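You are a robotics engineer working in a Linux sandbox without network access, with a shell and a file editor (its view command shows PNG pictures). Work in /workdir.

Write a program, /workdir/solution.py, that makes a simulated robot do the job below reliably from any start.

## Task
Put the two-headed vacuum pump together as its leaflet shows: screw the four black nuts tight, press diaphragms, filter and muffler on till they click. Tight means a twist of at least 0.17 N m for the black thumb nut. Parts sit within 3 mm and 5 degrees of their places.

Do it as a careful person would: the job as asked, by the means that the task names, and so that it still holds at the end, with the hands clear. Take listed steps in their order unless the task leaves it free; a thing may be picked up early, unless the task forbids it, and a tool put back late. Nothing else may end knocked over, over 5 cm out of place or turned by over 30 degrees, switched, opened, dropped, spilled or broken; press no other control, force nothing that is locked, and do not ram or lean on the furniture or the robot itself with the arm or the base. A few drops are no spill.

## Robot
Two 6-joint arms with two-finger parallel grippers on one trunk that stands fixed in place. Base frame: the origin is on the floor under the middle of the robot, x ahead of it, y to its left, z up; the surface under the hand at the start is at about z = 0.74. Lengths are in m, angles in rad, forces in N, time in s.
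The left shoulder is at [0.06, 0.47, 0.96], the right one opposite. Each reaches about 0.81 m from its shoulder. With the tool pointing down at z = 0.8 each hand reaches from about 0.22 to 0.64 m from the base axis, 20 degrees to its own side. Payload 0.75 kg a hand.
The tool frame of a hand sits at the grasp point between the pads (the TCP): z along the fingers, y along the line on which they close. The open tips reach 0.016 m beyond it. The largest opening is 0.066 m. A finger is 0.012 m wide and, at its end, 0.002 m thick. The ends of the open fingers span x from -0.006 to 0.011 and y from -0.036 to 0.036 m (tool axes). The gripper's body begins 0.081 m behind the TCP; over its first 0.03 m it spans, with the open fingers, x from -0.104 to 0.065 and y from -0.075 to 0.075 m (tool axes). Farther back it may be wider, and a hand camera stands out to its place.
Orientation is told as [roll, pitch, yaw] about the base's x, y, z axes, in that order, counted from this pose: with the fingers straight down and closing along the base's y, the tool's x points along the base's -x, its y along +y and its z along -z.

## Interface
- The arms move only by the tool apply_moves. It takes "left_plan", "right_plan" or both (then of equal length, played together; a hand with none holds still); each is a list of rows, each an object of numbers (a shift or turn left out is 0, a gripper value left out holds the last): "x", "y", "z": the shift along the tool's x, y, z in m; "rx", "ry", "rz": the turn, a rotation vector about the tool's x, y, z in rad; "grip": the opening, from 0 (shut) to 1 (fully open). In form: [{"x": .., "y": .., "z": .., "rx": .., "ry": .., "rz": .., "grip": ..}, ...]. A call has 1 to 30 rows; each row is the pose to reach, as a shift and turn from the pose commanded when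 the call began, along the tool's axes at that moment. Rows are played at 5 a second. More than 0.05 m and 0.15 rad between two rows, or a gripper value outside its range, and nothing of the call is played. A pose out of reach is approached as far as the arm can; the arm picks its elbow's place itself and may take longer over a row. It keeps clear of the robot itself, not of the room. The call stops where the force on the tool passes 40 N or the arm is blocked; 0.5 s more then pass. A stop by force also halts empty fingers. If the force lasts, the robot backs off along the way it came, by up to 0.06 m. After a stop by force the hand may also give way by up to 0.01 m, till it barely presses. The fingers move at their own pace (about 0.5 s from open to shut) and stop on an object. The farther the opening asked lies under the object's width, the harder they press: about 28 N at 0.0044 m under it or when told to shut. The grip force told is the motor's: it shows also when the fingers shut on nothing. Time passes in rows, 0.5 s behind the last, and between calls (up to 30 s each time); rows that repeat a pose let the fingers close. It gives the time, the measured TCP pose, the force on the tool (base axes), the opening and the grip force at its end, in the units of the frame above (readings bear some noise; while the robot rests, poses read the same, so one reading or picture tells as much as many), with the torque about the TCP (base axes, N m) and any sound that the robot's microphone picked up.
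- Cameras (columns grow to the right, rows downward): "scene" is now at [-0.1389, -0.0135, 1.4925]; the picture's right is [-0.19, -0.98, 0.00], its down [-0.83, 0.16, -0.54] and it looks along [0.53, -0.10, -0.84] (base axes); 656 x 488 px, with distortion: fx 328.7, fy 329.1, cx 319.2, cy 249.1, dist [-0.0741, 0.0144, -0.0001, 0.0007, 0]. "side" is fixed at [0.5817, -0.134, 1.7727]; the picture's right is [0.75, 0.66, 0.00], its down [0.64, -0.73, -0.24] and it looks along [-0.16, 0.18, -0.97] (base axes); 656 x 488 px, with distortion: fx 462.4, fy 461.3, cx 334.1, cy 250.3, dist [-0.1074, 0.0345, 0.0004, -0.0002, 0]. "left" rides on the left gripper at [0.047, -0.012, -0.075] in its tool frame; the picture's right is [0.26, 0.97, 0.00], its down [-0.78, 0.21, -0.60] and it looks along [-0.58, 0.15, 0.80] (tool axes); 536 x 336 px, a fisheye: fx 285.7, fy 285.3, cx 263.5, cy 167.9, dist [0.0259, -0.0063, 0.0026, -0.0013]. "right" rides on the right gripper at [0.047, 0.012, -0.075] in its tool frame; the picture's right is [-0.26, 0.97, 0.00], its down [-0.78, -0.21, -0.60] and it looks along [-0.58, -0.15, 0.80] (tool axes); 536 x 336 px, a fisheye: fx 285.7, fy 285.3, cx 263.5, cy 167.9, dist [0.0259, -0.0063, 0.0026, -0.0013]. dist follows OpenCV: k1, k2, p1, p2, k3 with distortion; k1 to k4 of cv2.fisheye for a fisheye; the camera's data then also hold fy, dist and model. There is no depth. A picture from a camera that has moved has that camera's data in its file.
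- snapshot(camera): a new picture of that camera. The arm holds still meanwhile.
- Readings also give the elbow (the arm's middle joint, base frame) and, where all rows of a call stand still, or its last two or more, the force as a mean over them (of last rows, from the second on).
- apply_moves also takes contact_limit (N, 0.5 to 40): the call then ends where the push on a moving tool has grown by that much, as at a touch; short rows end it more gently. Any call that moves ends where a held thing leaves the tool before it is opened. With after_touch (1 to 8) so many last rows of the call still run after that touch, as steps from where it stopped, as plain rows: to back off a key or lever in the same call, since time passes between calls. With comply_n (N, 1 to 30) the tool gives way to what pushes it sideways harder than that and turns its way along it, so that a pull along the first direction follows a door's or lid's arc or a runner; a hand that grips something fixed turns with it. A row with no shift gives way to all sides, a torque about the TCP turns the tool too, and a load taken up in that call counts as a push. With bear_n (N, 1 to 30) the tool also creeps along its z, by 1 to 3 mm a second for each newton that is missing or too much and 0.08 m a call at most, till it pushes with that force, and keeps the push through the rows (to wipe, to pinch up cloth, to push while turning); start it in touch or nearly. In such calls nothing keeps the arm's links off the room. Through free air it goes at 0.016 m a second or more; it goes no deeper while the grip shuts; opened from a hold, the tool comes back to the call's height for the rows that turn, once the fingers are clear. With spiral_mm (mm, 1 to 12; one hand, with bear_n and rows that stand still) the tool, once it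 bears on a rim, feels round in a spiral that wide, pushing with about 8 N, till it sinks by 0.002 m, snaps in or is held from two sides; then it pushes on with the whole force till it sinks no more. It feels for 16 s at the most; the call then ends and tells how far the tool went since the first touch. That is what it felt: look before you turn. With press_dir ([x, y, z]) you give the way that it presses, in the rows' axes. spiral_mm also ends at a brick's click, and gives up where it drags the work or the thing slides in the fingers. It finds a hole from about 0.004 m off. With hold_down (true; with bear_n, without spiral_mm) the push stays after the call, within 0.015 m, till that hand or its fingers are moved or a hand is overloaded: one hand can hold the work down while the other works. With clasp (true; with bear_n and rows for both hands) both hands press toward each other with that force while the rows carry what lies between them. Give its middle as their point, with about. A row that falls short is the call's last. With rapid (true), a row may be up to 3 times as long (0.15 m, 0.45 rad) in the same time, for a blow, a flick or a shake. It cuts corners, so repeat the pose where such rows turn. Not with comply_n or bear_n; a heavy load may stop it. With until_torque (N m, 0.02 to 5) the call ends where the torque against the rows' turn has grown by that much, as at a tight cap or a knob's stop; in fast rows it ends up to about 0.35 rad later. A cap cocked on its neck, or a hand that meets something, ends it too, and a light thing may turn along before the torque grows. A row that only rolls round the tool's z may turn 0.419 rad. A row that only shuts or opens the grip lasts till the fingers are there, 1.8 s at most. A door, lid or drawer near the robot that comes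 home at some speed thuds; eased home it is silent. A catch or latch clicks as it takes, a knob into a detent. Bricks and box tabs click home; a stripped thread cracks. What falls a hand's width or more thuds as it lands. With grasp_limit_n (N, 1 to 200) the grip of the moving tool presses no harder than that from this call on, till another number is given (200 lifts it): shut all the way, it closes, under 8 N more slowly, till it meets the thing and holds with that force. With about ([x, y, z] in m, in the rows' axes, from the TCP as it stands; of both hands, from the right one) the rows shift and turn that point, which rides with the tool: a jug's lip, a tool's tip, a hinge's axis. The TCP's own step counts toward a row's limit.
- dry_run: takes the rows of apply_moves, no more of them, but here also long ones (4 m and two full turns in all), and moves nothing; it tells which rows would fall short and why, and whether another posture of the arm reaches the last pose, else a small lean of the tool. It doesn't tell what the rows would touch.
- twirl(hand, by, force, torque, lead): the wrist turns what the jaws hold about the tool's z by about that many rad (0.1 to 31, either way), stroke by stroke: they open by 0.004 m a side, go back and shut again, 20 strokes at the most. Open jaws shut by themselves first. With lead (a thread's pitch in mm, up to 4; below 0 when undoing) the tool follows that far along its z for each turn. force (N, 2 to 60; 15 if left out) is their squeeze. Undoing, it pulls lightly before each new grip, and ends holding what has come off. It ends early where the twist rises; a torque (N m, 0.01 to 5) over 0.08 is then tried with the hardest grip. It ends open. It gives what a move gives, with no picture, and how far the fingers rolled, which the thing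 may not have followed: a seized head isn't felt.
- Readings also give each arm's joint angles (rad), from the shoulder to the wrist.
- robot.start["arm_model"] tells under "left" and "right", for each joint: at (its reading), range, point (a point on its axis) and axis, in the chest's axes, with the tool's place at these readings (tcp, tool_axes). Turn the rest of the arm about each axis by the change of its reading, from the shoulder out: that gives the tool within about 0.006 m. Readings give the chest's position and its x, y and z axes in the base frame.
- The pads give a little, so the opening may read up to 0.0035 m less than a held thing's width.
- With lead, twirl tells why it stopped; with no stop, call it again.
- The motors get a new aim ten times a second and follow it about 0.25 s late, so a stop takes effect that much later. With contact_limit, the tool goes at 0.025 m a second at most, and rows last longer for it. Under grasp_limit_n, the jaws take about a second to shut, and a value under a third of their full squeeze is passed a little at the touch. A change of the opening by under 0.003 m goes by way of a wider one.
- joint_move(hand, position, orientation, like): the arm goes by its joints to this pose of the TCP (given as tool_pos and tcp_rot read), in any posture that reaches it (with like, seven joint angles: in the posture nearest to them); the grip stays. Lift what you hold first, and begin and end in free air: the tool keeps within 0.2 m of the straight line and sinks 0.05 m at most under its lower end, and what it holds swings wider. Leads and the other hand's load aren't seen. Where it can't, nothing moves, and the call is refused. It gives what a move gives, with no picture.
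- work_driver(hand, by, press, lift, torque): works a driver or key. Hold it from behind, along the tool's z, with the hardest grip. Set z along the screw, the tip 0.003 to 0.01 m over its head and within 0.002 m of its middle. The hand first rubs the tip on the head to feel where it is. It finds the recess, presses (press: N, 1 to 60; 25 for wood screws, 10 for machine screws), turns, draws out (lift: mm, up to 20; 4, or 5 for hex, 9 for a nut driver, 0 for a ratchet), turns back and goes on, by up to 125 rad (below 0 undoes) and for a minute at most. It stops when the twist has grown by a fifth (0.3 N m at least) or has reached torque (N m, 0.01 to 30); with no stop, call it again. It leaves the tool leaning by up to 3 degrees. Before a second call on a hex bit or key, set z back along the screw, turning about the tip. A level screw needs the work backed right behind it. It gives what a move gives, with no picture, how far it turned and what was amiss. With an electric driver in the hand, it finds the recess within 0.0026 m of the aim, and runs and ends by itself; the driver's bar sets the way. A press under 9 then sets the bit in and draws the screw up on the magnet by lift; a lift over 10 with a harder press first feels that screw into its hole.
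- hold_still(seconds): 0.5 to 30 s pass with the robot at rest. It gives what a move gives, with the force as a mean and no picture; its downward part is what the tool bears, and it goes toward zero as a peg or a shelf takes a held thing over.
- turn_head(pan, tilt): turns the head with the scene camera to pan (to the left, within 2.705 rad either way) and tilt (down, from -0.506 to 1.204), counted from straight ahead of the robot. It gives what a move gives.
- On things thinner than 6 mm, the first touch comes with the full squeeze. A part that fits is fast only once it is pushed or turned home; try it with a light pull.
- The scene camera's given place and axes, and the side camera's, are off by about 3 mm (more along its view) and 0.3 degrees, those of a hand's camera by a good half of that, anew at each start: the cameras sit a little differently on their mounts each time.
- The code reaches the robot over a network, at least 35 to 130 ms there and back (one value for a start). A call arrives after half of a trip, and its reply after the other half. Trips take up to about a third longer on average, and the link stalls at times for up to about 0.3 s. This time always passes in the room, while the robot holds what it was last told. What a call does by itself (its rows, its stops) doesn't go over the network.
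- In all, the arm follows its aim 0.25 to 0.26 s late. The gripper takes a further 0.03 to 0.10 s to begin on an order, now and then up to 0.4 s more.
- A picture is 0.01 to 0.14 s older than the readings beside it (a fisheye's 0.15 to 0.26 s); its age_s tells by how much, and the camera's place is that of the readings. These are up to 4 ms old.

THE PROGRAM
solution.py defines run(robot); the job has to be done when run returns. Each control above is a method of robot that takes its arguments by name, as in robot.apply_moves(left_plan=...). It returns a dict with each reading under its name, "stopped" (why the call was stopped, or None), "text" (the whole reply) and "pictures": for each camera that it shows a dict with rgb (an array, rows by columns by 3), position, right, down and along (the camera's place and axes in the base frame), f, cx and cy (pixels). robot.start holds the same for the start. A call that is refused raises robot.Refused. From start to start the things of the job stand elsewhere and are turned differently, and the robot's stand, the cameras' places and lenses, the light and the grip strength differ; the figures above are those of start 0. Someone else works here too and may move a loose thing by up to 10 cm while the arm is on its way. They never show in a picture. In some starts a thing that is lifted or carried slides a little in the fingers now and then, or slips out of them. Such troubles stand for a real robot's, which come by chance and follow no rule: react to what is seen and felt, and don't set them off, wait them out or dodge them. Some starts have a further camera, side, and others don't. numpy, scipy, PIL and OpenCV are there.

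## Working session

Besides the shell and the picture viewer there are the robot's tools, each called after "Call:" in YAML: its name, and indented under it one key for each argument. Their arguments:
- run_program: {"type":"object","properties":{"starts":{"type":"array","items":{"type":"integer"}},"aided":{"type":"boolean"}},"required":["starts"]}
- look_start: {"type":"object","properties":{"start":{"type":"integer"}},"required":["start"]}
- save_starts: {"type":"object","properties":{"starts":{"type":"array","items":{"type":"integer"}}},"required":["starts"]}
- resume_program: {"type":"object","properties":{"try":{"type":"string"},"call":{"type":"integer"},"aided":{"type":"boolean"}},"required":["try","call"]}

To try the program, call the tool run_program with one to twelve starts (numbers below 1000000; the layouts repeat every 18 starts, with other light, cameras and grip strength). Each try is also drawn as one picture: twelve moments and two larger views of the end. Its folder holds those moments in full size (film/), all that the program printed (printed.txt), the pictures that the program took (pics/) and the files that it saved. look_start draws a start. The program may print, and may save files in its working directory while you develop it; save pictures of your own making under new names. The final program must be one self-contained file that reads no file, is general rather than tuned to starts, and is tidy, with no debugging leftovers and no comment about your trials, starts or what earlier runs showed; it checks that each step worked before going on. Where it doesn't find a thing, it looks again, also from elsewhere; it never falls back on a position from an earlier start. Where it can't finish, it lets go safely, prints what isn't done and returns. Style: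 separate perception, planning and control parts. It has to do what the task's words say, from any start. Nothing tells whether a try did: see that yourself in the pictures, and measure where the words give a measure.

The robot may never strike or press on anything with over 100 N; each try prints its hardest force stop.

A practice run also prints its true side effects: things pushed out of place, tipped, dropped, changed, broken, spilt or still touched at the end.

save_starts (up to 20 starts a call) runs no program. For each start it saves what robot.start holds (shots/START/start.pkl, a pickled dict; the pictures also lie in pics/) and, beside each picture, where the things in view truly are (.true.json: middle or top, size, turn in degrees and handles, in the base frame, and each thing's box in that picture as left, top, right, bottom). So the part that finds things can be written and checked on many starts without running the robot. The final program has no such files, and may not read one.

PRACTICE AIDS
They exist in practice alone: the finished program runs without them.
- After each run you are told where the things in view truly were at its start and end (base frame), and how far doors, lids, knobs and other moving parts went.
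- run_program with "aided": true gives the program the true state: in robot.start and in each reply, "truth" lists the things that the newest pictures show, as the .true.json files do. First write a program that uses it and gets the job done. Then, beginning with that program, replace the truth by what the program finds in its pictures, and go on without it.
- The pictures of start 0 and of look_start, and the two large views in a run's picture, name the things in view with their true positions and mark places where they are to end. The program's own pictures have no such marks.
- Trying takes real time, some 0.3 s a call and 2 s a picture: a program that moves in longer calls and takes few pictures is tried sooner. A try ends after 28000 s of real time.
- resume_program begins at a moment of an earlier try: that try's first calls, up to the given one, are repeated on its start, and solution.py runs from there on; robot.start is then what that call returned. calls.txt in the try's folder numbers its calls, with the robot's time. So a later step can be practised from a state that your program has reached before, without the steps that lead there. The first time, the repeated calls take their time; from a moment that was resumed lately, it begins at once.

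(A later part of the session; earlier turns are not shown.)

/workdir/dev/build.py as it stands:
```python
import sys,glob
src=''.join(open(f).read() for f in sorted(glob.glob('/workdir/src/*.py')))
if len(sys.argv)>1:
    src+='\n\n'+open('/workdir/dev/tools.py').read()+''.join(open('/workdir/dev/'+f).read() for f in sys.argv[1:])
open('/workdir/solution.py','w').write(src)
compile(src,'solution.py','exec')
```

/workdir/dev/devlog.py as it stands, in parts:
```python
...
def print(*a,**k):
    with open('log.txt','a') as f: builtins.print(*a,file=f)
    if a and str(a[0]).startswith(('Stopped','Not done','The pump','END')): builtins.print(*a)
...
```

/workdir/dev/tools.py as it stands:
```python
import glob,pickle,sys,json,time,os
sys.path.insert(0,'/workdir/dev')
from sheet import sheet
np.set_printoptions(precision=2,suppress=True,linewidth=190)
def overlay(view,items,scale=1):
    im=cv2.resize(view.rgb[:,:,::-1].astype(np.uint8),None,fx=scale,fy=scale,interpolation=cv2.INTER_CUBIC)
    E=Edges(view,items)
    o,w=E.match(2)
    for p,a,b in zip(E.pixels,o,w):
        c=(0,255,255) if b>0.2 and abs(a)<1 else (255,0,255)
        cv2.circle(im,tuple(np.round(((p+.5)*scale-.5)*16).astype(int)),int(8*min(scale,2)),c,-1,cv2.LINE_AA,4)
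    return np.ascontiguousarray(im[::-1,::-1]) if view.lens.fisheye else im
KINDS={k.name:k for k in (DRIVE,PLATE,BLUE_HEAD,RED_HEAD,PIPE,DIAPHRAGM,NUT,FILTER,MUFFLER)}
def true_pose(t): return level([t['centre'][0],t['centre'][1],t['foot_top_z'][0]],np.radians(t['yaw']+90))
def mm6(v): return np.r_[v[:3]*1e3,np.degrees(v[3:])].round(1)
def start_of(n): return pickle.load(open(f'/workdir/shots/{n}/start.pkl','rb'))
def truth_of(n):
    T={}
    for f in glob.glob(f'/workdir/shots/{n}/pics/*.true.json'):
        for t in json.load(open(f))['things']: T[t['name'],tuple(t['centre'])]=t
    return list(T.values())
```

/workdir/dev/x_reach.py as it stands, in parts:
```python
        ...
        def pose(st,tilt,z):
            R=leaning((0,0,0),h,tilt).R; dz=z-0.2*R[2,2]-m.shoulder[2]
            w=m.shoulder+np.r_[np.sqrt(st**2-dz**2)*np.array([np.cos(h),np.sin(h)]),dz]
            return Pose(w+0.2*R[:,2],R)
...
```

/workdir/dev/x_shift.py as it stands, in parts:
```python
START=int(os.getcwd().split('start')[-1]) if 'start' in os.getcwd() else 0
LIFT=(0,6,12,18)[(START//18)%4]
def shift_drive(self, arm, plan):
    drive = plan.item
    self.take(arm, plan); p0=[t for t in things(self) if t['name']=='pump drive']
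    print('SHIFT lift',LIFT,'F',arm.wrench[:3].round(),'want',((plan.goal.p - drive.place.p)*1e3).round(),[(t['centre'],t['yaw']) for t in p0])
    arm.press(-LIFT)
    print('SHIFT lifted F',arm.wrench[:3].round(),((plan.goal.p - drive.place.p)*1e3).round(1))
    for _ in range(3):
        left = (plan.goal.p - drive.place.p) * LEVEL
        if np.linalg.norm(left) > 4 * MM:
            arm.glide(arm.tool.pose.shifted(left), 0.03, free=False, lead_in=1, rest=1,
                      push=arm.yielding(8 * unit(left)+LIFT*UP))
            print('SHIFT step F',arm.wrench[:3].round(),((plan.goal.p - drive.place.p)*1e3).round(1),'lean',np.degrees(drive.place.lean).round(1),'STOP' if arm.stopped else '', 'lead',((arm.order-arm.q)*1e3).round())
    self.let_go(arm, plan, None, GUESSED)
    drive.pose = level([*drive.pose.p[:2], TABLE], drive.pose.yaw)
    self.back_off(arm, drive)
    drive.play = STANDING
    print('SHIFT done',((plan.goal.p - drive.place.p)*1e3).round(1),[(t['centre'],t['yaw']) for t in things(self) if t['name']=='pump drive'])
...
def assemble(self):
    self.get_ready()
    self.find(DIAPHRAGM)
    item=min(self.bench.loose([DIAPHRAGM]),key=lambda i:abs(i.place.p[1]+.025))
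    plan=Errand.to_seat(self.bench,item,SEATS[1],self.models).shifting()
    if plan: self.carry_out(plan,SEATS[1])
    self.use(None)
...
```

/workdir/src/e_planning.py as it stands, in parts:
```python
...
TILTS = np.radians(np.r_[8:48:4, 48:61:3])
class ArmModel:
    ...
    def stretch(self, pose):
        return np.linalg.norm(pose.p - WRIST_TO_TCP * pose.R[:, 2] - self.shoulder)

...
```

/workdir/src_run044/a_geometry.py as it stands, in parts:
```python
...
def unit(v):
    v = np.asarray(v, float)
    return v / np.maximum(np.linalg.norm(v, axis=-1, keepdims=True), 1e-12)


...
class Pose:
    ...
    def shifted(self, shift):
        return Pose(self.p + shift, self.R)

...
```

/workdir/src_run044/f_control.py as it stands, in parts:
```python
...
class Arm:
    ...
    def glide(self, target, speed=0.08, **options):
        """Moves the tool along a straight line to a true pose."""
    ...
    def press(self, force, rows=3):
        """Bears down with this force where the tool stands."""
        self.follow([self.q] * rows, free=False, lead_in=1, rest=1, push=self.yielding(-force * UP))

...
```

Call:
run_program:
  starts: [0,18,36,54,13,31,49,67]
  aided: true

```text
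start 0: the program ran to its end; ended at 61 s after 40 calls; force stops 3, the hardest at 40 N; side effects: none; picture: runs/045_start0/film.png
truly, at the start (base frame, m): valve plate middle [0.576, 0.18, 0.745], turned -80.0 degrees; blue pump head middle [0.501, -0.281, 0.752], turned -69.0 degrees; valve plate middle [0.539, -0.185, 0.745], turned -87.0 degrees; red pump head middle [0.451, 0.224, 0.752], turned -92.0 degrees; link pipe middle [0.443, -0.018, 0.753], turned -90.0 degrees; pump diaphragm middle [0.668, 0.145, 0.747], turned -90.0 degrees; black thumb nut middle [0.367, 0.07, 0.747], turned -114.0 degrees; black thumb nut middle [0.449, 0.145, 0.747], turned -57.0 degrees; pump diaphragm middle [0.662, -0.094, 0.747], turned -116.0 degrees; black thumb nut middle [0.361, -0.104, 0.747], turned -77.0 degrees; black thumb nut middle [0.425, -0.155, 0.747], turned -90.0 degrees; inlet filter middle [0.649, -0.21, 0.76], turned -104.0 degrees; exhaust muffler middle [0.664, 0.228, 0.755], turned -58.0 degrees; pump drive middle [0.54, -0.025, 0.79], turned -90.0 degrees
truly, at the end (base frame, m): valve plate middle [0.576, 0.18, 0.745], turned -80.0 degrees; blue pump head middle [0.501, -0.281, 0.752], turned -69.0 degrees; valve plate middle [0.539, -0.185, 0.745], turned -87.0 degrees; red pump head middle [0.451, 0.224, 0.752], turned -92.0 degrees; link pipe middle [0.443, -0.018, 0.753], turned -90.0 degrees; pump diaphragm middle [0.668, 0.145, 0.747], turned -90.0 degrees; black thumb nut middle [0.367, 0.07, 0.747], turned -114.0 degrees; black thumb nut middle [0.449, 0.145, 0.747], turned -57.0 degrees; pump diaphragm middle [0.662, -0.094, 0.747], turned -116.0 degrees; black thumb nut middle [0.361, -0.104, 0.747],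 turned -77.0 degrees; black thumb nut middle [0.425, -0.155, 0.747], turned -90.0 degrees; inlet filter middle [0.649, -0.21, 0.76], turned -104.0 degrees; exhaust muffler middle [0.664, 0.228, 0.755], turned -58.0 degrees; ejector silencer middle [0.43, -0.575, 0.754], turned -90.0 degrees; cup stem middle [0.56, -0.445, 0.769], turned 90.0 degrees; cup stem middle [0.56, -0.485, 0.769], turned 90.0 degrees
Not done: left diaphragm, right diaphragm, right valve plate, left valve plate, red head, blue head, far left nut, near left nut, far right nut, near right nut, link pipe, inlet filter, exhaust muffler.
END calls 40 t 61.2 cpu 7.536878715

start 18: the program ran to its end; ended at 58 s after 39 calls; force stops 3, the hardest at 40 N; side effects: none; picture: runs/045_start18/film.png
truly, at the start (base frame, m): valve plate middle [0.576, 0.18, 0.745], turned -80.0 degrees; blue pump head middle [0.501, -0.281, 0.752], turned -69.0 degrees; valve plate middle [0.539, -0.185, 0.745], turned -87.0 degrees; red pump head middle [0.451, 0.224, 0.752], turned -92.0 degrees; link pipe middle [0.443, -0.018, 0.753], turned -90.0 degrees; pump diaphragm middle [0.668, 0.145, 0.747], turned -90.0 degrees; black thumb nut middle [0.367, 0.07, 0.747], turned -114.0 degrees; black thumb nut middle [0.449, 0.145, 0.747], turned -57.0 degrees; pump diaphragm middle [0.662, -0.094, 0.747], turned -116.0 degrees; black thumb nut middle [0.361, -0.104, 0.747], turned -77.0 degrees; black thumb nut middle [0.425, -0.155, 0.747], turned -90.0 degrees; inlet filter middle [0.649, -0.21, 0.76], turned -104.0 degrees; exhaust muffler middle [0.664, 0.228, 0.755], turned -58.0 degrees; pump drive middle [0.54, -0.025, 0.79], turned -90.0 degrees
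truly, at the end (base frame, m): valve plate middle [0.576, 0.18, 0.745], turned -80.0 degrees; blue pump head middle [0.501, -0.281, 0.752], turned -69.0 degrees; valve plate middle [0.539, -0.185, 0.745], turned -87.0 degrees; red pump head middle [0.451, 0.224, 0.752], turned -92.0 degrees; link pipe middle [0.443, -0.018, 0.753], turned -90.0 degrees; pump diaphragm middle [0.668, 0.145, 0.747], turned -90.0 degrees; black thumb nut middle [0.367, 0.07, 0.747], turned -114.0 degrees; black thumb nut middle [0.449, 0.145, 0.747], turned -57.0 degrees; pump diaphragm middle [0.662, -0.094, 0.747], turned -116.0 degrees; black thumb nut middle [0.361, -0.104, 0.747], turned -77.0 degrees; black thumb nut middle [0.425, -0.155, 0.747], turned -90.0 degrees; inlet filter middle [0.649, -0.21, 0.76], turned -104.0 degrees; exhaust muffler middle [0.664, 0.228, 0.755], turned -58.0 degrees; ejector silencer middle [0.43, -0.575, 0.754], turned -90.0 degrees; cup stem middle [0.56, -0.445, 0.769], turned 90.0 degrees; cup stem middle [0.56, -0.485, 0.769], turned 90.0 degrees
Not done: left diaphragm, right diaphragm, right valve plate, left valve plate, red head, blue head, far left nut, near left nut, far right nut, near right nut, link pipe, inlet filter, exhaust muffler.
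END calls 39 t 57.8 cpu 6.761790594

start 36: the program ran to its end; ended at 60 s after 41 calls; force stops 3, the hardest at 40 N; side effects: none; picture: runs/045_start36/film.png
truly, at the start (base frame, m): valve plate middle [0.576, 0.18, 0.745], turned -80.0 degrees; blue pump head middle [0.501, -0.281, 0.752], turned -69.0 degrees; valve plate middle [0.539, -0.185, 0.745], turned -87.0 degrees; red pump head middle [0.451, 0.224, 0.752], turned -92.0 degrees; link pipe middle [0.443, -0.018, 0.753], turned -90.0 degrees; pump diaphragm middle [0.668, 0.145, 0.747], turned -90.0 degrees; black thumb nut middle [0.367, 0.07, 0.747], turned -114.0 degrees; black thumb nut middle [0.449, 0.145, 0.747], turned -57.0 degrees; pump diaphragm middle [0.662, -0.094, 0.747], turned -116.0 degrees; black thumb nut middle [0.361, -0.104, 0.747], turned -77.0 degrees; black thumb nut middle [0.425, -0.155, 0.747], turned -90.0 degrees; inlet filter middle [0.649, -0.21, 0.76], turned -104.0 degrees; exhaust muffler middle [0.664, 0.228, 0.755], turned -58.0 degrees; pump drive middle [0.54, -0.025, 0.79], turned -90.0 degrees
truly, at the end (base frame, m): valve plate middle [0.576, 0.18, 0.745], turned -80.0 degrees; blue pump head middle [0.501, -0.281, 0.752], turned -69.0 degrees; valve plate middle [0.539, -0.185, 0.745], turned -87.0 degrees; red pump head middle [0.451, 0.224, 0.752], turned -92.0 degrees; link pipe middle [0.443, -0.018, 0.753], turned -90.0 degrees; pump diaphragm middle [0.668, 0.145, 0.747], turned -90.0 degrees; black thumb nut middle [0.367, 0.07, 0.747], turned -114.0 degrees; black thumb nut middle [0.449, 0.145, 0.747], turned -57.0 degrees; pump diaphragm middle [0.662, -0.094, 0.747], turned -116.0 degrees; black thumb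 nut middle [0.361, -0.104, 0.747], turned -77.0 degrees; black thumb nut middle [0.425, -0.155, 0.747], turned -90.0 degrees; inlet filter middle [0.649, -0.21, 0.76], turned -104.0 degrees; exhaust muffler middle [0.664, 0.228, 0.755], turned -58.0 degrees; ejector silencer middle [0.43, -0.575, 0.754], turned -90.0 degrees; cup stem middle [0.56, -0.445, 0.769], turned 90.0 degrees; cup stem middle [0.56, -0.485, 0.769], turned 90.0 degrees
Not done: left diaphragm, right diaphragm, right valve plate, left valve plate, red head, blue head, far left nut, near left nut, far right nut, near right nut, link pipe, inlet filter, exhaust muffler.
END calls 41 t 59.9 cpu 7.305849726

start 54: the program ran to its end; ended at 60 s after 41 calls; force stops 3, the hardest at 40 N; side effects: none; picture: runs/045_start54/film.png
truly, at the start (base frame, m): valve plate middle [0.576, 0.18, 0.745], turned -80.0 degrees; blue pump head middle [0.501, -0.281, 0.752], turned -69.0 degrees; valve plate middle [0.539, -0.185, 0.745], turned -87.0 degrees; red pump head middle [0.451, 0.224, 0.752], turned -92.0 degrees; link pipe middle [0.443, -0.018, 0.753], turned -90.0 degrees; pump diaphragm middle [0.668, 0.145, 0.747], turned -90.0 degrees; black thumb nut middle [0.367, 0.07, 0.747], turned -114.0 degrees; black thumb nut middle [0.449, 0.145, 0.747], turned -57.0 degrees; pump diaphragm middle [0.662, -0.094, 0.747], turned -116.0 degrees; black thumb nut middle [0.361, -0.104, 0.747], turned -77.0 degrees; black thumb nut middle [0.425, -0.155, 0.747], turned -90.0 degrees; inlet filter middle [0.649, -0.21, 0.76], turned -104.0 degrees; exhaust muffler middle [0.664, 0.228, 0.755], turned -58.0 degrees; pump drive middle [0.54, -0.025, 0.79], turned -90.0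 degrees
truly, at the end (base frame, m): valve plate middle [0.576, 0.18, 0.745], turned -80.0 degrees; blue pump head middle [0.501, -0.281, 0.752], turned -69.0 degrees; valve plate middle [0.539, -0.185, 0.745], turned -87.0 degrees; red pump head middle [0.451, 0.224, 0.752], turned -92.0 degrees; link pipe middle [0.443, -0.018, 0.753], turned -90.0 degrees; pump diaphragm middle [0.668, 0.145, 0.747], turned -90.0 degrees; black thumb nut middle [0.367, 0.07, 0.747], turned -114.0 degrees; black thumb nut middle [0.449, 0.145, 0.747], turned -57.0 degrees; pump diaphragm middle [0.662, -0.094, 0.747], turned -116.0 degrees; black thumb nut middle [0.361, -0.104, 0.747], turned -77.0 degrees; black thumb nut middle [0.425, -0.155, 0.747], turned -90.0 degrees; inlet filter middle [0.649, -0.21, 0.76], turned -104.0 degrees; exhaust muffler middle [0.664, 0.228, 0.755], turned -58.0 degrees; ejector silencer middle [0.43, -0.575, 0.754], turned -90.0 degrees; cup stem middle [0.56, -0.445, 0.769], turned 90.0 degrees; cup stem middle [0.56, -0.485, 0.769], turned 90.0 degrees
Not done: left diaphragm, right diaphragm, right valve plate, left valve plate, red head, blue head, far left nut, near left nut, far right nut, near right nut, link pipe, inlet filter, exhaust muffler.
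END calls 41 t 59.5 cpu 6.485227835

start 13: the program ran to its end; ended at 63 s after 42 calls; force stops 3, the hardest at 40 N; side effects: none; picture: runs/045_start13/film.png
truly, at the start (base frame, m): valve plate middle [0.531, 0.134, 0.745], turned -88.0 degrees; blue pump head middle [0.543, -0.291, 0.752], turned -120.0 degrees; valve plate middle [0.552, -0.192, 0.745], turned -83.0 degrees; red pump head middle [0.574, 0.224, 0.752], turned -102.0 degrees; link pipe middle [0.442, -0.018, 0.753], turned -75.0 degrees; pump diaphragm middle [0.642, 0.139, 0.747], turned -74.0 degrees; black thumb nut middle [0.339, -0.027, 0.747], turned -80.0 degrees; black thumb nut middle [0.326, 0.066, 0.747], turned -106.0 degrees; pump diaphragm middle [0.633, -0.103, 0.747], turned -92.0 degrees; black thumb nut middle [0.384, -0.145, 0.747], turned -105.0 degrees; black thumb nut middle [0.363, -0.084, 0.747], turned -84.0 degrees; inlet filter middle [0.662, -0.223, 0.76], turned -86.0 degrees; exhaust muffler middle [0.695, 0.259, 0.755], turned -93.0 degrees; pump drive middle [0.54, -0.025, 0.79], turned -90.0 degrees
truly, at the end (base frame, m): valve plate middle [0.531, 0.134, 0.745], turned -88.0 degrees; blue pump head middle [0.543, -0.291, 0.752], turned -120.0 degrees; valve plate middle [0.552, -0.192, 0.745], turned -83.0 degrees; red pump head middle [0.574, 0.224, 0.752], turned -102.0 degrees; link pipe middle [0.442, -0.018, 0.753], turned -75.0 degrees; pump diaphragm middle [0.642, 0.139, 0.747], turned -74.0 degrees; black thumb nut middle [0.339, -0.027, 0.747], turned -80.0 degrees; black thumb nut middle [0.326, 0.066, 0.747], turned -106.0 degrees; pump diaphragm middle [0.633, -0.103, 0.747], turned -92.0 degrees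; black thumb nut middle [0.384, -0.145, 0.747], turned -105.0 degrees; black thumb nut middle [0.363, -0.084, 0.747], turned -84.0 degrees; inlet filter middle [0.662, -0.223, 0.76], turned -86.0 degrees; exhaust muffler middle [0.695, 0.259, 0.755], turned -93.0 degrees; ejector silencer middle [0.43, -0.575, 0.754], turned -90.0 degrees; cup stem middle [0.56, -0.445, 0.769], turned 90.0 degrees; cup stem middle [0.56, -0.485, 0.769], turned 90.0 degrees
Not done: left diaphragm, right diaphragm, right valve plate, left valve plate, red head, blue head, far left nut, near left nut, far right nut, near right nut, link pipe, inlet filter, exhaust muffler.
END calls 42 t 63.2 cpu 7.007508291

start 31: the program ran to its end; ended at 60 s after 40 calls; force stops 3, the hardest at 40 N; side effects: none; picture: runs/045_start31/film.png
truly, at the start (base frame, m): valve plate middle [0.531, 0.133, 0.745], turned -88.0 degrees; blue pump head middle [0.543, -0.291, 0.752], turned -120.0 degrees; valve plate middle [0.552, -0.193, 0.745], turned -83.0 degrees; red pump head middle [0.575, 0.224, 0.752], turned -102.0 degrees; link pipe middle [0.442, -0.018, 0.753], turned -75.0 degrees; pump diaphragm middle [0.642, 0.139, 0.747], turned -74.0 degrees; black thumb nut middle [0.339, -0.028, 0.747], turned -80.0 degrees; black thumb nut middle [0.326, 0.066, 0.747], turned -106.0 degrees; pump diaphragm middle [0.633, -0.103, 0.747], turned -92.0 degrees; black thumb nut middle [0.384, -0.145, 0.747], turned -105.0 degrees; black thumb nut middle [0.362, -0.084, 0.747], turned -84.0 degrees; inlet filter middle [0.662, -0.223, 0.76], turned -86.0 degrees; exhaust muffler middle [0.695, 0.259, 0.755], turned -93.0 degrees; pump drive middle [0.54, -0.025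, 0.79], turned -90.0 degrees
truly, at the end (base frame, m): valve plate middle [0.531, 0.133, 0.745], turned -88.0 degrees; blue pump head middle [0.543, -0.291, 0.752], turned -120.0 degrees; valve plate middle [0.552, -0.193, 0.745], turned -83.0 degrees; red pump head middle [0.575, 0.224, 0.752], turned -102.0 degrees; link pipe middle [0.442, -0.018, 0.753], turned -75.0 degrees; pump diaphragm middle [0.642, 0.139, 0.747], turned -74.0 degrees; black thumb nut middle [0.339, -0.028, 0.747], turned -80.0 degrees; black thumb nut middle [0.326, 0.066, 0.747], turned -106.0 degrees; pump diaphragm middle [0.633, -0.103, 0.747], turned -92.0 degrees; black thumb nut middle [0.384, -0.145, 0.747], turned -105.0 degrees; black thumb nut middle [0.362, -0.084, 0.747], turned -84.0 degrees; inlet filter middle [0.662, -0.223, 0.76], turned -86.0 degrees; exhaust muffler middle [0.695, 0.259, 0.755], turned -93.0 degrees; ejector silencer middle [0.43, -0.575, 0.754], turned -90.0 degrees; cup stem middle [0.56, -0.445, 0.769], turned 90.0 degrees; cup stem middle [0.56, -0.485, 0.769], turned 90.0 degrees
Not done: left diaphragm, right diaphragm, right valve plate, left valve plate, red head, blue head, far left nut, near left nut, far right nut, near right nut, link pipe, inlet filter, exhaust muffler.
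END calls 40 t 60.2 cpu 6.810900696

start 49: the program ran to its end; ended at 60 s after 40 calls; force stops 3, the hardest at 40 N; side effects: none; picture: runs/045_start49/film.png
truly, at the start (base frame, m): valve plate middle [0.531, 0.134, 0.745], turned -88.0 degrees; blue pump head middle [0.543, -0.291, 0.752], turned -120.0 degrees; valve plate middle [0.552, -0.192, 0.745], turned -83.0 degrees; red pump head middle [0.574, 0.224, 0.752], turned -102.0 degrees; link pipe middle [0.442, -0.018, 0.753], turned -75.0 degrees; pump diaphragm middle [0.642, 0.139, 0.747], turned -74.0 degrees; black thumb nut middle [0.339, -0.027, 0.747], turned -80.0 degrees; black thumb nut middle [0.326, 0.066, 0.747], turned -106.0 degrees; pump diaphragm middle [0.633, -0.103, 0.747], turned -92.0 degrees; black thumb nut middle [0.384, -0.145, 0.747], turned -105.0 degrees; black thumb nut middle [0.363, -0.084, 0.747], turned -84.0 degrees; inlet filter middle [0.662, -0.223, 0.76], turned -86.0 degrees; exhaust muffler middle [0.695, 0.259, 0.755], turned -93.0 degrees; pump drive middle [0.54, -0.025, 0.79], turned -90.0 degrees
truly, at the end (base frame, m): valve plate middle [0.531, 0.134, 0.745], turned -88.0 degrees; blue pump head middle [0.543, -0.291, 0.752], turned -120.0 degrees; valve plate middle [0.552, -0.192, 0.745], turned -83.0 degrees; red pump head middle [0.574, 0.224, 0.752], turned -102.0 degrees; link pipe middle [0.442, -0.018, 0.753], turned -75.0 degrees; pump diaphragm middle [0.642, 0.139, 0.747], turned -74.0 degrees; black thumb nut middle [0.339, -0.027, 0.747], turned -80.0 degrees; black thumb nut middle [0.326, 0.066, 0.747], turned -106.0 degrees; pump diaphragm middle [0.633, -0.103, 0.747], turned -92.0 degrees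; black thumb nut middle [0.384, -0.145, 0.747], turned -105.0 degrees; black thumb nut middle [0.363, -0.084, 0.747], turned -84.0 degrees; inlet filter middle [0.662, -0.223, 0.76], turned -86.0 degrees; exhaust muffler middle [0.695, 0.259, 0.755], turned -93.0 degrees; ejector silencer middle [0.43, -0.575, 0.754], turned -90.0 degrees; cup stem middle [0.56, -0.445, 0.769], turned 90.0 degrees; cup stem middle [0.56, -0.485, 0.769], turned 90.0 degrees
Not done: left diaphragm, right diaphragm, right valve plate, left valve plate, red head, blue head, far left nut, near left nut, far right nut, near right nut, link pipe, inlet filter, exhaust muffler.
END calls 40 t 59.6 cpu 7.193273161

start 67: the program ran to its end; ended at 61 s after 41 calls; force stops 3, the hardest at 40 N; side effects: none; picture: runs/045_start67/film.png
truly, at the start (base frame, m): valve plate middle [0.531, 0.134, 0.745], turned -88.0 degrees; blue pump head middle [0.543, -0.291, 0.752], turned -120.0 degrees; valve plate middle [0.552, -0.192, 0.745], turned -83.0 degrees; red pump head middle [0.574, 0.224, 0.752], turned -102.0 degrees; link pipe middle [0.442, -0.018, 0.753], turned -75.0 degrees; pump diaphragm middle [0.642, 0.139, 0.747], turned -74.0 degrees; black thumb nut middle [0.339, -0.027, 0.747], turned -80.0 degrees; black thumb nut middle [0.326, 0.066, 0.747], turned -106.0 degrees; pump diaphragm middle [0.633, -0.103, 0.747], turned -92.0 degrees; black thumb nut middle [0.384, -0.145, 0.747], turned -105.0 degrees; black thumb nut middle [0.363, -0.084, 0.747], turned -84.0 degrees; inlet filter middle [0.662, -0.223, 0.76], turned -86.0 degrees; exhaust muffler middle [0.695, 0.259, 0.755], turned -93.0 degrees; pump drive middle [0.54, -0.025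, 0.79], turned -90.0 degrees
truly, at the end (base frame, m): valve plate middle [0.531, 0.134, 0.745], turned -88.0 degrees; blue pump head middle [0.543, -0.291, 0.752], turned -120.0 degrees; valve plate middle [0.552, -0.192, 0.745], turned -83.0 degrees; red pump head middle [0.574, 0.224, 0.752], turned -102.0 degrees; link pipe middle [0.442, -0.018, 0.753], turned -75.0 degrees; pump diaphragm middle [0.642, 0.139, 0.747], turned -74.0 degrees; black thumb nut middle [0.339, -0.027, 0.747], turned -80.0 degrees; black thumb nut middle [0.326, 0.066, 0.747], turned -106.0 degrees; pump diaphragm middle [0.633, -0.103, 0.747], turned -92.0 degrees; black thumb nut middle [0.384, -0.145, 0.747], turned -105.0 degrees; black thumb nut middle [0.363, -0.084, 0.747], turned -84.0 degrees; inlet filter middle [0.662, -0.223, 0.76], turned -86.0 degrees; exhaust muffler middle [0.695, 0.259, 0.755], turned -93.0 degrees; ejector silencer middle [0.43, -0.575, 0.754], turned -90.0 degrees; cup stem middle [0.56, -0.445, 0.769], turned 90.0 degrees; cup stem middle [0.56, -0.485, 0.769], turned 90.0 degrees
Not done: left diaphragm, right diaphragm, right valve plate, left valve plate, red head, blue head, far left nut, near left nut, far right nut, near right nut, link pipe, inlet filter, exhaust muffler.
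END calls 41 t 61.1 cpu 7.076186227
```

```bash
cd /workdir; for n in 0 18 36 54 13 31 49 67; do echo "== $n"; grep -E "SHIFT|passed" runs/045_start$n/log.txt | sed -E 's/ \(left hand.*//' | cut -c1-170; done
```

```text
== 0
SHIFT lift 0 F [-1.  2.  5.] want [-30.  15.  -0.] [([0.54, -0.025, 0.79], -90.0)]
SHIFT lifted F [-2.  3.  4.] [-30.4  14.5  -0. ]
   ! call 31 t=48.7 stopped in row 4
SHIFT step F [-22.  24.   0.] [-26.9  12.5  -0. ] lean 0.1 STOP lead [ 0. -6. -1.  0.  0.  0.]
   ! call 32 t=50.1 stopped in row 4
SHIFT step F [-22.  23.  -0.] [-21.9  10.1  -1. ] lean 0.3 STOP lead [ 0. -6. -1.  0.  0.  0.]
   ! call 33 t=51.6 stopped in row 5
SHIFT step F [-14.  15.  -2.] [-19.8   9.4  -2.8] lean 1.0 STOP lead [ 0. -6. -1.  0.  0.  0.]
SHIFT done [-20.4   8.9   0. ] [([0.531, -0.019, 0.79], -89.0)]
== 18
SHIFT lift 6 F [-5.  5.  3.] want [-30.  15.  -0.] [([0.54, -0.025, 0.79], -90.0)]
SHIFT lifted F [ -5.   4. -18.] [-30.   15.4   0.1]
   ! call 30 t=44.9 stopped in row 4
SHIFT step F [-21.  24.  -1.] [-28.   13.2   0.2] lean 0.3 STOP lead [ 0. -7. -1.  0.  0.  0.]
   ! call 31 t=46.3 stopped in row 4
SHIFT step F [-20.  23.  -2.] [-26.3  11.9  -0.7] lean 0.5 STOP lead [ 0. -7. -1.  0.  0.  0.]
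   ! call 32 t=47.6 stopped in row 4
SHIFT step F [-20.  22.  -1.] [-23.9  10.6  -0.8] lean 0.6 STOP lead [ 0. -7. -1.  0.  0.  0.]
SHIFT done [-22.6  11.    0. ] [([0.533, -0.02, 0.79], -90.0)]
== 36
SHIFT lift 12 F [ 12. -13.  -2.] want [-30.  15.  -0.] [([0.54, -0.025, 0.79], -90.0)]
SHIFT lifted F [ -0.   1. -14.] [-31.1  14.8  -1. ]
   ! call 32 t=47.8 stopped in row 4
SHIFT step F [-16.  20.   0.] [-32.2  13.   -1. ] lean 1.6 STOP lead [ 0. -8.  0.  0. -0.  0.]
   ! call 33 t=49.1 stopped in row 4
SHIFT step F [-20.  22.   0.] [-30.2  12.3  -2.1] lean 1.7 STOP lead [ 0. -8.  0.  0. -0.  0.]
   ! call 34 t=50.5 stopped in row 4
SHIFT step F [-14.  16.  -0.] [-28.3  11.6  -2.9] lean 2.0 STOP lead [ 0. -8.  0.  0. -0.  0.]
SHIFT done [-26.3  12.9   0. ] [([0.537, -0.022, 0.79], -89.0)]
== 54
SHIFT lift 18 F [-7.  6.  4.] want [-30.  15.  -0.] [([0.54, -0.025, 0.79], -90.0)]
SHIFT lifted F [  7. -11. -25.] [-34.7  13.9  -2.2]
   ! call 32 t=47.5 stopped in row 4
SHIFT step F [-16.  19.  -5.] [-36.9  10.7  -0.2] lean 3.4 STOP lead [ 0. -6. -2.  0.  0.  0.]
   ! call 33 t=48.7 stopped in row 4
SHIFT step F [-16.  20.  -2.] [-35.5  11.1  -0.9] lean 3.4 STOP lead [ 0. -6. -2.  0.  0.  0.]
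   ! call 34 t=50.1 stopped in row 4
SHIFT step F [-14.  16.  -1.] [-34.6  10.9  -2.1] lean 3.7 STOP lead [ 0. -5. -2.  0.  0.  0.]
SHIFT done [-30.6  12.    0. ] [([0.542, -0.022, 0.79], -91.0)]
== 13
SHIFT lift 0 F [ 15. -17.  -2.] want [-15.  10.  -0.] [([0.54, -0.025, 0.79], -90.0)]
SHIFT lifted F [ 14. -15.  -1.] [-14.4  10.3  -0.1]
   ! call 33 t=51.0 stopped in row 4
SHIFT step F [-24.  26.   0.] [-10.4   7.6   0.4] lean 0.4 STOP lead [ 0. -5. -1.  0.  0.  0.]
   ! call 34 t=52.4 stopped in row 4
SHIFT step F [-20.  22.  -0.] [-8.7  6.8 -0.6] lean 0.3 STOP lead [ 0. -5. -1.  0.  0.  0.]
   ! call 35 t=53.7 stopped in row 4
SHIFT step F [-24.  25.   0.] [-1.8  2.8 -1.1] lean 0.7 STOP lead [ 0. -5. -1.  0.  0.  0.]
SHIFT done [-4.6  2.7  0. ] [([0.531, -0.017, 0.79], -88.0)]
== 31
SHIFT lift 6 F [-7.  7.  5.] want [-15.  10.  -0.] [([0.54, -0.025, 0.79], -90.0)]
SHIFT lifted F [  4.  -4. -14.] [-15.5   9.6  -0.8]
   ! call 31 t=47.8 stopped in row 4
SHIFT step F [-20.  23.  -3.] [-13.9   8.3  -0.7] lean 0.3 STOP lead [ 0. -7.  0.  0.  0.  0.]
   ! call 32 t=49.1 stopped in row 4
SHIFT step F [-20.  22.  -2.] [-11.9   7.7  -1.6] lean 0.5 STOP lead [ 0. -7.  0.  0.  0.  0.]
   ! call 33 t=50.4 stopped in row 4
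SHIFT step F [-24.  26.   1.] [-7.6  4.1 -1.2] lean 0.1 STOP lead [ 0. -7.  0.  0.  0.  0.]
SHIFT done [-8.1  4.5  0. ] [([0.533, -0.019, 0.79], -90.0)]
== 49
SHIFT lift 12 F [-16.  18.   2.] want [-15.  10.  -0.] [([0.54, -0.025, 0.79], -90.0)]
SHIFT lifted F [ 17. -18. -17.] [-16.9   9.2  -1.6]
   ! call 31 t=47.3 stopped in row 3
SHIFT step F [-18.  22.  -5.] [-17.9   8.7  -0.4] lean 1.3 STOP lead [ 0. -8.  0.  0.  0.  0.]
   ! call 32 t=48.6 stopped in row 4
SHIFT step F [-16.  19.  -3.] [-17.3   8.3  -1.7] lean 1.8 STOP lead [ 0. -8.  0.  0.  0.  0.]
   ! call 33 t=49.9 stopped in row 4
SHIFT step F [-21.  24.  -2.] [-14.7   7.1  -2.3] lean 1.9 STOP lead [ 0. -8.  0.  0.  0.  0.]
SHIFT done [-12.5   6.9   0. ] [([0.539, -0.022, 0.79], -91.0)]
== 67
SHIFT lift 18 F [-3.  4. -7.] want [-15.  10.  -0.] [([0.54, -0.025, 0.79], -90.0)]
SHIFT lifted F [  7.  -7. -18.] [-20.2   8.6  -2. ]
   ! call 32 t=48.7 stopped in row 3
SHIFT step F [-14.  16.  -6.] [-22.6   6.9  -0.5] lean 2.2 STOP lead [ 0. -6.  0.  0.  0.  0.]
   ! call 33 t=49.9 stopped in row 3
SHIFT step F [-19.  22.  -4.] [-22.    7.   -0.9] lean 2.5 STOP lead [ 0. -6.  0.  0.  0.  0.]
   ! call 34 t=51.1 stopped in row 4
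SHIFT step F [-20.  23.  -2.] [-19.5   6.6  -0.9] lean 2.2 STOP lead [ 0. -6.  0.  0.  0.  0.]
SHIFT done [-17.1   7.6   0. ] [([0.543, -0.022, 0.79], -92.0)]
```

```bash
cd /workdir; python3 - <<'EOF'
s=open('dev/x_shift.py').read()
s=s.replace("LIFT=(0,6,12,18)[(START//18)%4]","LIFT=0\nTILT,PUSH,SPEED=((36,8,.03),(48,8,.03),(36,0,.012),(48,0,.012))[(START//18)%4]")
s=s.replace("arm.glide(arm.tool.pose.shifted(left), 0.03,","arm.glide(arm.tool.pose.shifted(left), SPEED,").replace("8 * unit(left)","PUSH * unit(left)")
s=s.replace("    arm.press(-LIFT)\n","").replace("'SHIFT lift',LIFT","'SHIFT',TILT,PUSH,SPEED,'stretch',arm.model.stretch(arm.reading).round(3)")
s=s.replace("    plan=Errand","    globals()['TILTS']=TILTS[TILTS>np.radians(TILT-1)]\n    plan=Errand")
open('dev/x_shift.py','w').write(s)
EOF
python3 dev/build.py devlog.py x_shift.py
```

```text
(no output)
```

Call:
run_program:
  starts: [0,18,36,54]
  aided: true

```text
start 0: the program ran to its end; ended at 57 s after 37 calls; force stops 0; side effects: none; picture: runs/046_start0/film.png
truly, at the start (base frame, m): valve plate middle [0.576, 0.18, 0.745], turned -80.0 degrees; blue pump head middle [0.501, -0.281, 0.752], turned -69.0 degrees; valve plate middle [0.539, -0.185, 0.745], turned -87.0 degrees; red pump head middle [0.451, 0.224, 0.752], turned -92.0 degrees; link pipe middle [0.443, -0.018, 0.753], turned -90.0 degrees; pump diaphragm middle [0.668, 0.145, 0.747], turned -90.0 degrees; black thumb nut middle [0.367, 0.07, 0.747], turned -114.0 degrees; black thumb nut middle [0.449, 0.145, 0.747], turned -57.0 degrees; pump diaphragm middle [0.662, -0.094, 0.747], turned -116.0 degrees; black thumb nut middle [0.361, -0.104, 0.747], turned -77.0 degrees; black thumb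 nut middle [0.425, -0.155, 0.747], turned -90.0 degrees; inlet filter middle [0.649, -0.21, 0.76], turned -104.0 degrees; exhaust muffler middle [0.664, 0.228, 0.755], turned -58.0 degrees; pump drive middle [0.54, -0.025, 0.79], turned -90.0 degrees
truly, at the end (base frame, m): valve plate middle [0.576, 0.18, 0.745], turned -80.0 degrees; blue pump head middle [0.501, -0.281, 0.752], turned -69.0 degrees; valve plate middle [0.539, -0.185, 0.745], turned -87.0 degrees; red pump head middle [0.451, 0.224, 0.752], turned -92.0 degrees; link pipe middle [0.443, -0.018, 0.753], turned -90.0 degrees; pump diaphragm middle [0.668, 0.145, 0.747], turned -90.0 degrees; black thumb nut middle [0.367, 0.07, 0.747], turned -114.0 degrees; black thumb nut middle [0.449, 0.145, 0.747], turned -57.0 degrees; pump diaphragm middle [0.662, -0.094, 0.747], turned -116.0 degrees; black thumb nut middle [0.361, -0.104, 0.747], turned -77.0 degrees; black thumb nut middle [0.425, -0.155, 0.747], turned -90.0 degrees; inlet filter middle [0.649, -0.21, 0.76], turned -104.0 degrees; exhaust muffler middle [0.664, 0.228, 0.755], turned -58.0 degrees; ejector silencer middle [0.43, -0.575, 0.754], turned -90.0 degrees; cup stem middle [0.56, -0.445, 0.769], turned 90.0 degrees; cup stem middle [0.56, -0.485, 0.769], turned 90.0 degrees
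Not done: left diaphragm, right diaphragm, right valve plate, left valve plate, red head, blue head, far left nut, near left nut, far right nut, near right nut, link pipe, inlet filter, exhaust muffler.
END calls 37 t 57.3 cpu 7.238214923

start 18: the program ran to its end; ended at 55 s after 35 calls; force stops 0; side effects: none; picture: runs/046_start18/film.png
truly, at the start (base frame, m): valve plate middle [0.576, 0.18, 0.745], turned -80.0 degrees; blue pump head middle [0.501, -0.281, 0.752], turned -69.0 degrees; valve plate middle [0.539, -0.185, 0.745], turned -87.0 degrees; red pump head middle [0.451, 0.224, 0.752], turned -92.0 degrees; link pipe middle [0.443, -0.018, 0.753], turned -90.0 degrees; pump diaphragm middle [0.668, 0.145, 0.747], turned -90.0 degrees; black thumb nut middle [0.367, 0.07, 0.747], turned -114.0 degrees; black thumb nut middle [0.449, 0.145, 0.747], turned -57.0 degrees; pump diaphragm middle [0.662, -0.094, 0.747], turned -116.0 degrees; black thumb nut middle [0.361, -0.104, 0.747], turned -77.0 degrees; black thumb nut middle [0.425, -0.155, 0.747], turned -90.0 degrees; inlet filter middle [0.649, -0.21, 0.76], turned -104.0 degrees; exhaust muffler middle [0.664, 0.228, 0.755], turned -58.0 degrees; pump drive middle [0.54, -0.025, 0.79], turned -90.0 degrees
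truly, at the end (base frame, m): valve plate middle [0.576, 0.18, 0.745], turned -80.0 degrees; blue pump head middle [0.501, -0.281, 0.752], turned -69.0 degrees; valve plate middle [0.539, -0.185, 0.745], turned -87.0 degrees; red pump head middle [0.451, 0.224, 0.752], turned -92.0 degrees; link pipe middle [0.443, -0.018, 0.753], turned -90.0 degrees; pump diaphragm middle [0.668, 0.145, 0.747], turned -90.0 degrees; black thumb nut middle [0.367, 0.07, 0.747], turned -114.0 degrees; black thumb nut middle [0.449, 0.145, 0.747], turned -57.0 degrees; pump diaphragm middle [0.662, -0.094, 0.747], turned -116.0 degrees; black thumb nut middle [0.361, -0.104, 0.747], turned -77.0 degrees; black thumb nut middle [0.425, -0.155, 0.747], turned -90.0 degrees; inlet filter middle [0.649, -0.21, 0.76], turned -104.0 degrees; exhaust muffler middle [0.664, 0.228, 0.755], turned -58.0 degrees; ejector silencer middle [0.43, -0.575, 0.754], turned -90.0 degrees; cup stem middle [0.56, -0.445, 0.769], turned 90.0 degrees; cup stem middle [0.56, -0.485, 0.769], turned 90.0 degrees
Not done: left diaphragm, right diaphragm, right valve plate, left valve plate, red head, blue head, far left nut, near left nut, far right nut, near right nut, link pipe, inlet filter, exhaust muffler.
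END calls 35 t 55.1 cpu 6.980137547

start 36: the program ran to its end; ended at 61 s after 39 calls; force stops 0; side effects: none; picture: runs/046_start36/film.png
truly, at the start (base frame, m): valve plate middle [0.576, 0.18, 0.745], turned -80.0 degrees; blue pump head middle [0.501, -0.281, 0.752], turned -69.0 degrees; valve plate middle [0.539, -0.185, 0.745], turned -87.0 degrees; red pump head middle [0.451, 0.224, 0.752], turned -92.0 degrees; link pipe middle [0.443, -0.018, 0.753], turned -90.0 degrees; pump diaphragm middle [0.668, 0.145, 0.747], turned -90.0 degrees; black thumb nut middle [0.367, 0.07, 0.747], turned -114.0 degrees; black thumb nut middle [0.449, 0.145, 0.747], turned -57.0 degrees; pump diaphragm middle [0.662, -0.094, 0.747], turned -116.0 degrees; black thumb nut middle [0.361, -0.104, 0.747], turned -77.0 degrees; black thumb nut middle [0.425, -0.155, 0.747], turned -90.0 degrees; inlet filter middle [0.649, -0.21, 0.76], turned -104.0 degrees; exhaust muffler middle [0.664, 0.228, 0.755], turned -58.0 degrees; pump drive middle [0.54, -0.025, 0.79], turned -90.0 degrees
truly, at the end (base frame, m): valve plate middle [0.576, 0.18, 0.745], turned -80.0 degrees; blue pump head middle [0.501, -0.281, 0.752], turned -69.0 degrees; valve plate middle [0.539, -0.185, 0.745], turned -87.0 degrees; red pump head middle [0.451, 0.224, 0.752], turned -92.0 degrees; link pipe middle [0.443, -0.018, 0.753], turned -90.0 degrees; pump diaphragm middle [0.668, 0.145, 0.747], turned -90.0 degrees; black thumb nut middle [0.367, 0.07, 0.747], turned -114.0 degrees; black thumb nut middle [0.449, 0.145, 0.747], turned -57.0 degrees; pump diaphragm middle [0.662, -0.094, 0.747], turned -116.0 degrees; black thumb nut middle [0.361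, -0.104, 0.747], turned -77.0 degrees; black thumb nut middle [0.425, -0.155, 0.747], turned -90.0 degrees; inlet filter middle [0.649, -0.21, 0.76], turned -104.0 degrees; exhaust muffler middle [0.664, 0.228, 0.755], turned -58.0 degrees; ejector silencer middle [0.43, -0.575, 0.754], turned -90.0 degrees; cup stem middle [0.56, -0.445, 0.769], turned 90.0 degrees; cup stem middle [0.56, -0.485, 0.769], turned 90.0 degrees
Not done: left diaphragm, right diaphragm, right valve plate, left valve plate, red head, blue head, far left nut, near left nut, far right nut, near right nut, link pipe, inlet filter, exhaust muffler.
END calls 39 t 61.4 cpu 7.41355043

start 54: the program ran to its end; ended at 62 s after 39 calls; force stops 0; side effects: none; picture: runs/046_start54/film.png
truly, at the start (base frame, m): valve plate middle [0.576, 0.18, 0.745], turned -80.0 degrees; blue pump head middle [0.501, -0.281, 0.752], turned -69.0 degrees; valve plate middle [0.539, -0.185, 0.745], turned -87.0 degrees; red pump head middle [0.451, 0.224, 0.752], turned -92.0 degrees; link pipe middle [0.443, -0.018, 0.753], turned -90.0 degrees; pump diaphragm middle [0.668, 0.145, 0.747], turned -90.0 degrees; black thumb nut middle [0.367, 0.07, 0.747], turned -114.0 degrees; black thumb nut middle [0.449, 0.145, 0.747], turned -57.0 degrees; pump diaphragm middle [0.662, -0.094, 0.747], turned -116.0 degrees; black thumb nut middle [0.361, -0.104, 0.747], turned -77.0 degrees; black thumb nut middle [0.425, -0.155, 0.747], turned -90.0 degrees; inlet filter middle [0.649, -0.21, 0.76], turned -104.0 degrees; exhaust muffler middle [0.664, 0.228, 0.755], turned -58.0 degrees; pump drive middle [0.54, -0.025, 0.79], turned -90.0 degrees
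truly, at the end (base frame, m): valve plate middle [0.576, 0.18, 0.745], turned -80.0 degrees; blue pump head middle [0.501, -0.281, 0.752], turned -69.0 degrees; valve plate middle [0.539, -0.185, 0.745], turned -87.0 degrees; red pump head middle [0.451, 0.224, 0.752], turned -92.0 degrees; link pipe middle [0.443, -0.018, 0.753], turned -90.0 degrees; pump diaphragm middle [0.668, 0.145, 0.747], turned -90.0 degrees; black thumb nut middle [0.367, 0.07, 0.747], turned -114.0 degrees; black thumb nut middle [0.449, 0.145, 0.747], turned -57.0 degrees; pump diaphragm middle [0.662, -0.094, 0.747], turned -116.0 degrees; black thumb nut middle [0.361, -0.104, 0.747], turned -77.0 degrees; black thumb nut middle [0.425, -0.155, 0.747], turned -90.0 degrees; inlet filter middle [0.649, -0.21, 0.76], turned -104.0 degrees; exhaust muffler middle [0.664, 0.228, 0.755], turned -58.0 degrees; ejector silencer middle [0.43, -0.575, 0.754], turned -90.0 degrees; cup stem middle [0.56, -0.445, 0.769], turned 90.0 degrees; cup stem middle [0.56, -0.485, 0.769], turned 90.0 degrees
Not done: left diaphragm, right diaphragm, right valve plate, left valve plate, red head, blue head, far left nut, near left nut, far right nut, near right nut, link pipe, inlet filter, exhaust muffler.
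END calls 39 t 62.2 cpu 7.212194571
```

```bash
cd /workdir; for n in 0 18 36 54; do echo "== $n"; grep -E "SHIFT|passed|CHECK" runs/046_start$n/log.txt | sed -E 's/ \(left hand.*//' | cut -c1-170; done
```

```text
== 0
== CHECKPOINT 20 t36.1 cpu6 wall41 right diaphragm: pump drive from [541. -17.] L cost 7 tilt 36 hold 0 to [511.  -2. 740.]
SHIFT 36 8 0.03 stretch 0.535 F [-8. 12.  3.] want [-30.  15.  -0.] [([0.54, -0.025, 0.79], -90.0)]
SHIFT lifted F [-8. 12.  3.] [-30.   15.5  -0. ]
SHIFT step F [ 24. -23.  -7.] [ 0.8  0.5 -2. ] lean 1.3  lead [ 16. -37.   6.  16.  14. -20.]
SHIFT done [-3.9 -2.1  0. ] [([0.515, -0.008, 0.79], -87.0)]
== 18
== CHECKPOINT 20 t35.0 cpu6 wall43 right diaphragm: pump drive from [533. -23.] L cost 12 tilt 48 hold 0 to [503.  -8. 740.]
SHIFT 48 8 0.03 stretch 0.515 F [-5.  6.  4.] want [-30.  16.  -0.] [([0.54, -0.025, 0.79], -90.0)]
SHIFT lifted F [-5.  6.  4.] [-30.1  16.1  -0. ]
SHIFT step F [ 23. -20. -10.] [-1.3 -1.  -0.9] lean 0.6  lead [ 21. -38.   8.  19.  11.   6.]
SHIFT done [-2.2 -2.5  0. ] [([0.512, -0.007, 0.79], -89.0)]
== 36
== CHECKPOINT 21 t36.2 cpu7 wall45 right diaphragm: pump drive from [546. -29.] L cost 7 tilt 36 hold 0 to [516. -14. 740.]
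SHIFT 36 0 0.012 stretch 0.536 F [-8. 11.  3.] want [-30.  15.   0.] [([0.54, -0.025, 0.79], -90.0)]
SHIFT lifted F [-8. 11.  3.] [-29.8  15.1   0. ]
SHIFT step F [ 22. -22. -11.] [-7.1  1.  -1.7] lean 0.9  lead [  9. -56.  12.   8.   5. -10.]
SHIFT step F [ 22. -22. -13.] [-5.3  0.5 -2.8] lean 1.6  lead [  8. -53.   4.  13.   7.  -9.]
SHIFT step F [ 22. -23. -11.] [-5.2  0.5 -3.3] lean 2.0  lead [  9. -56.  12.   1.   2.   6.]
SHIFT done [-5.8 -1.2  0. ] [([0.516, -0.009, 0.79], -89.0)]
== 54
== CHECKPOINT 21 t36.4 cpu6 wall43 right diaphragm: pump drive from [550. -26.] L cost 12 tilt 48 hold 0 to [520. -11. 740.]
SHIFT 48 0 0.012 stretch 0.515 F [-7.  6.  6.] want [-30.  15.  -0.] [([0.54, -0.025, 0.79], -90.0)]
SHIFT lifted F [-7.  6.  6.] [-29.9  15.2  -0. ]
SHIFT step F [ 21. -21. -12.] [-6.4  0.4 -1.6] lean 0.6  lead [ 12. -53.   9.   6.   6.  -0.]
SHIFT step F [ 18. -19. -12.] [-4.9 -0.3 -2.2] lean 0.9  lead [ 10. -52.   7.   3.   7.   4.]
SHIFT step F [ 18. -22. -13.] [-4.7 -0.3 -2.5] lean 1.1  lead [ 11. -52.   9.  -2.   8.  10.]
SHIFT done [-5.5 -1.3  0. ] [([0.516, -0.009, 0.79], -90.0)]
```

```bash
cd /workdir; python3 -c "
from PIL import Image
im=Image.open('runs/046_start18/film.png'); print(im.size)"; ls runs/046_start18 runs/046_start18/film
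```

```text
(1280, 1000)
runs/046_start18:
calls.txt
ck0020.pkl
film
film.png
lag.pkl
log.txt
pics
printed.txt
solution.py
v0007.jpg
v0009.jpg
v0011.jpg
v0013.jpg
v0016.jpg
v0018.jpg
v0020.jpg
v0022.jpg
v0024.jpg
v0026.jpg
v0033.jpg

runs/046_start18/film:
00_0s.png
01_5s.png
02_8s.png
03_14s.png
04_21s.png
05_29s.png
06_29s.png
07_35s.png
08_41s.png
09_47s.png
10_55s.png
11_55s.png
```

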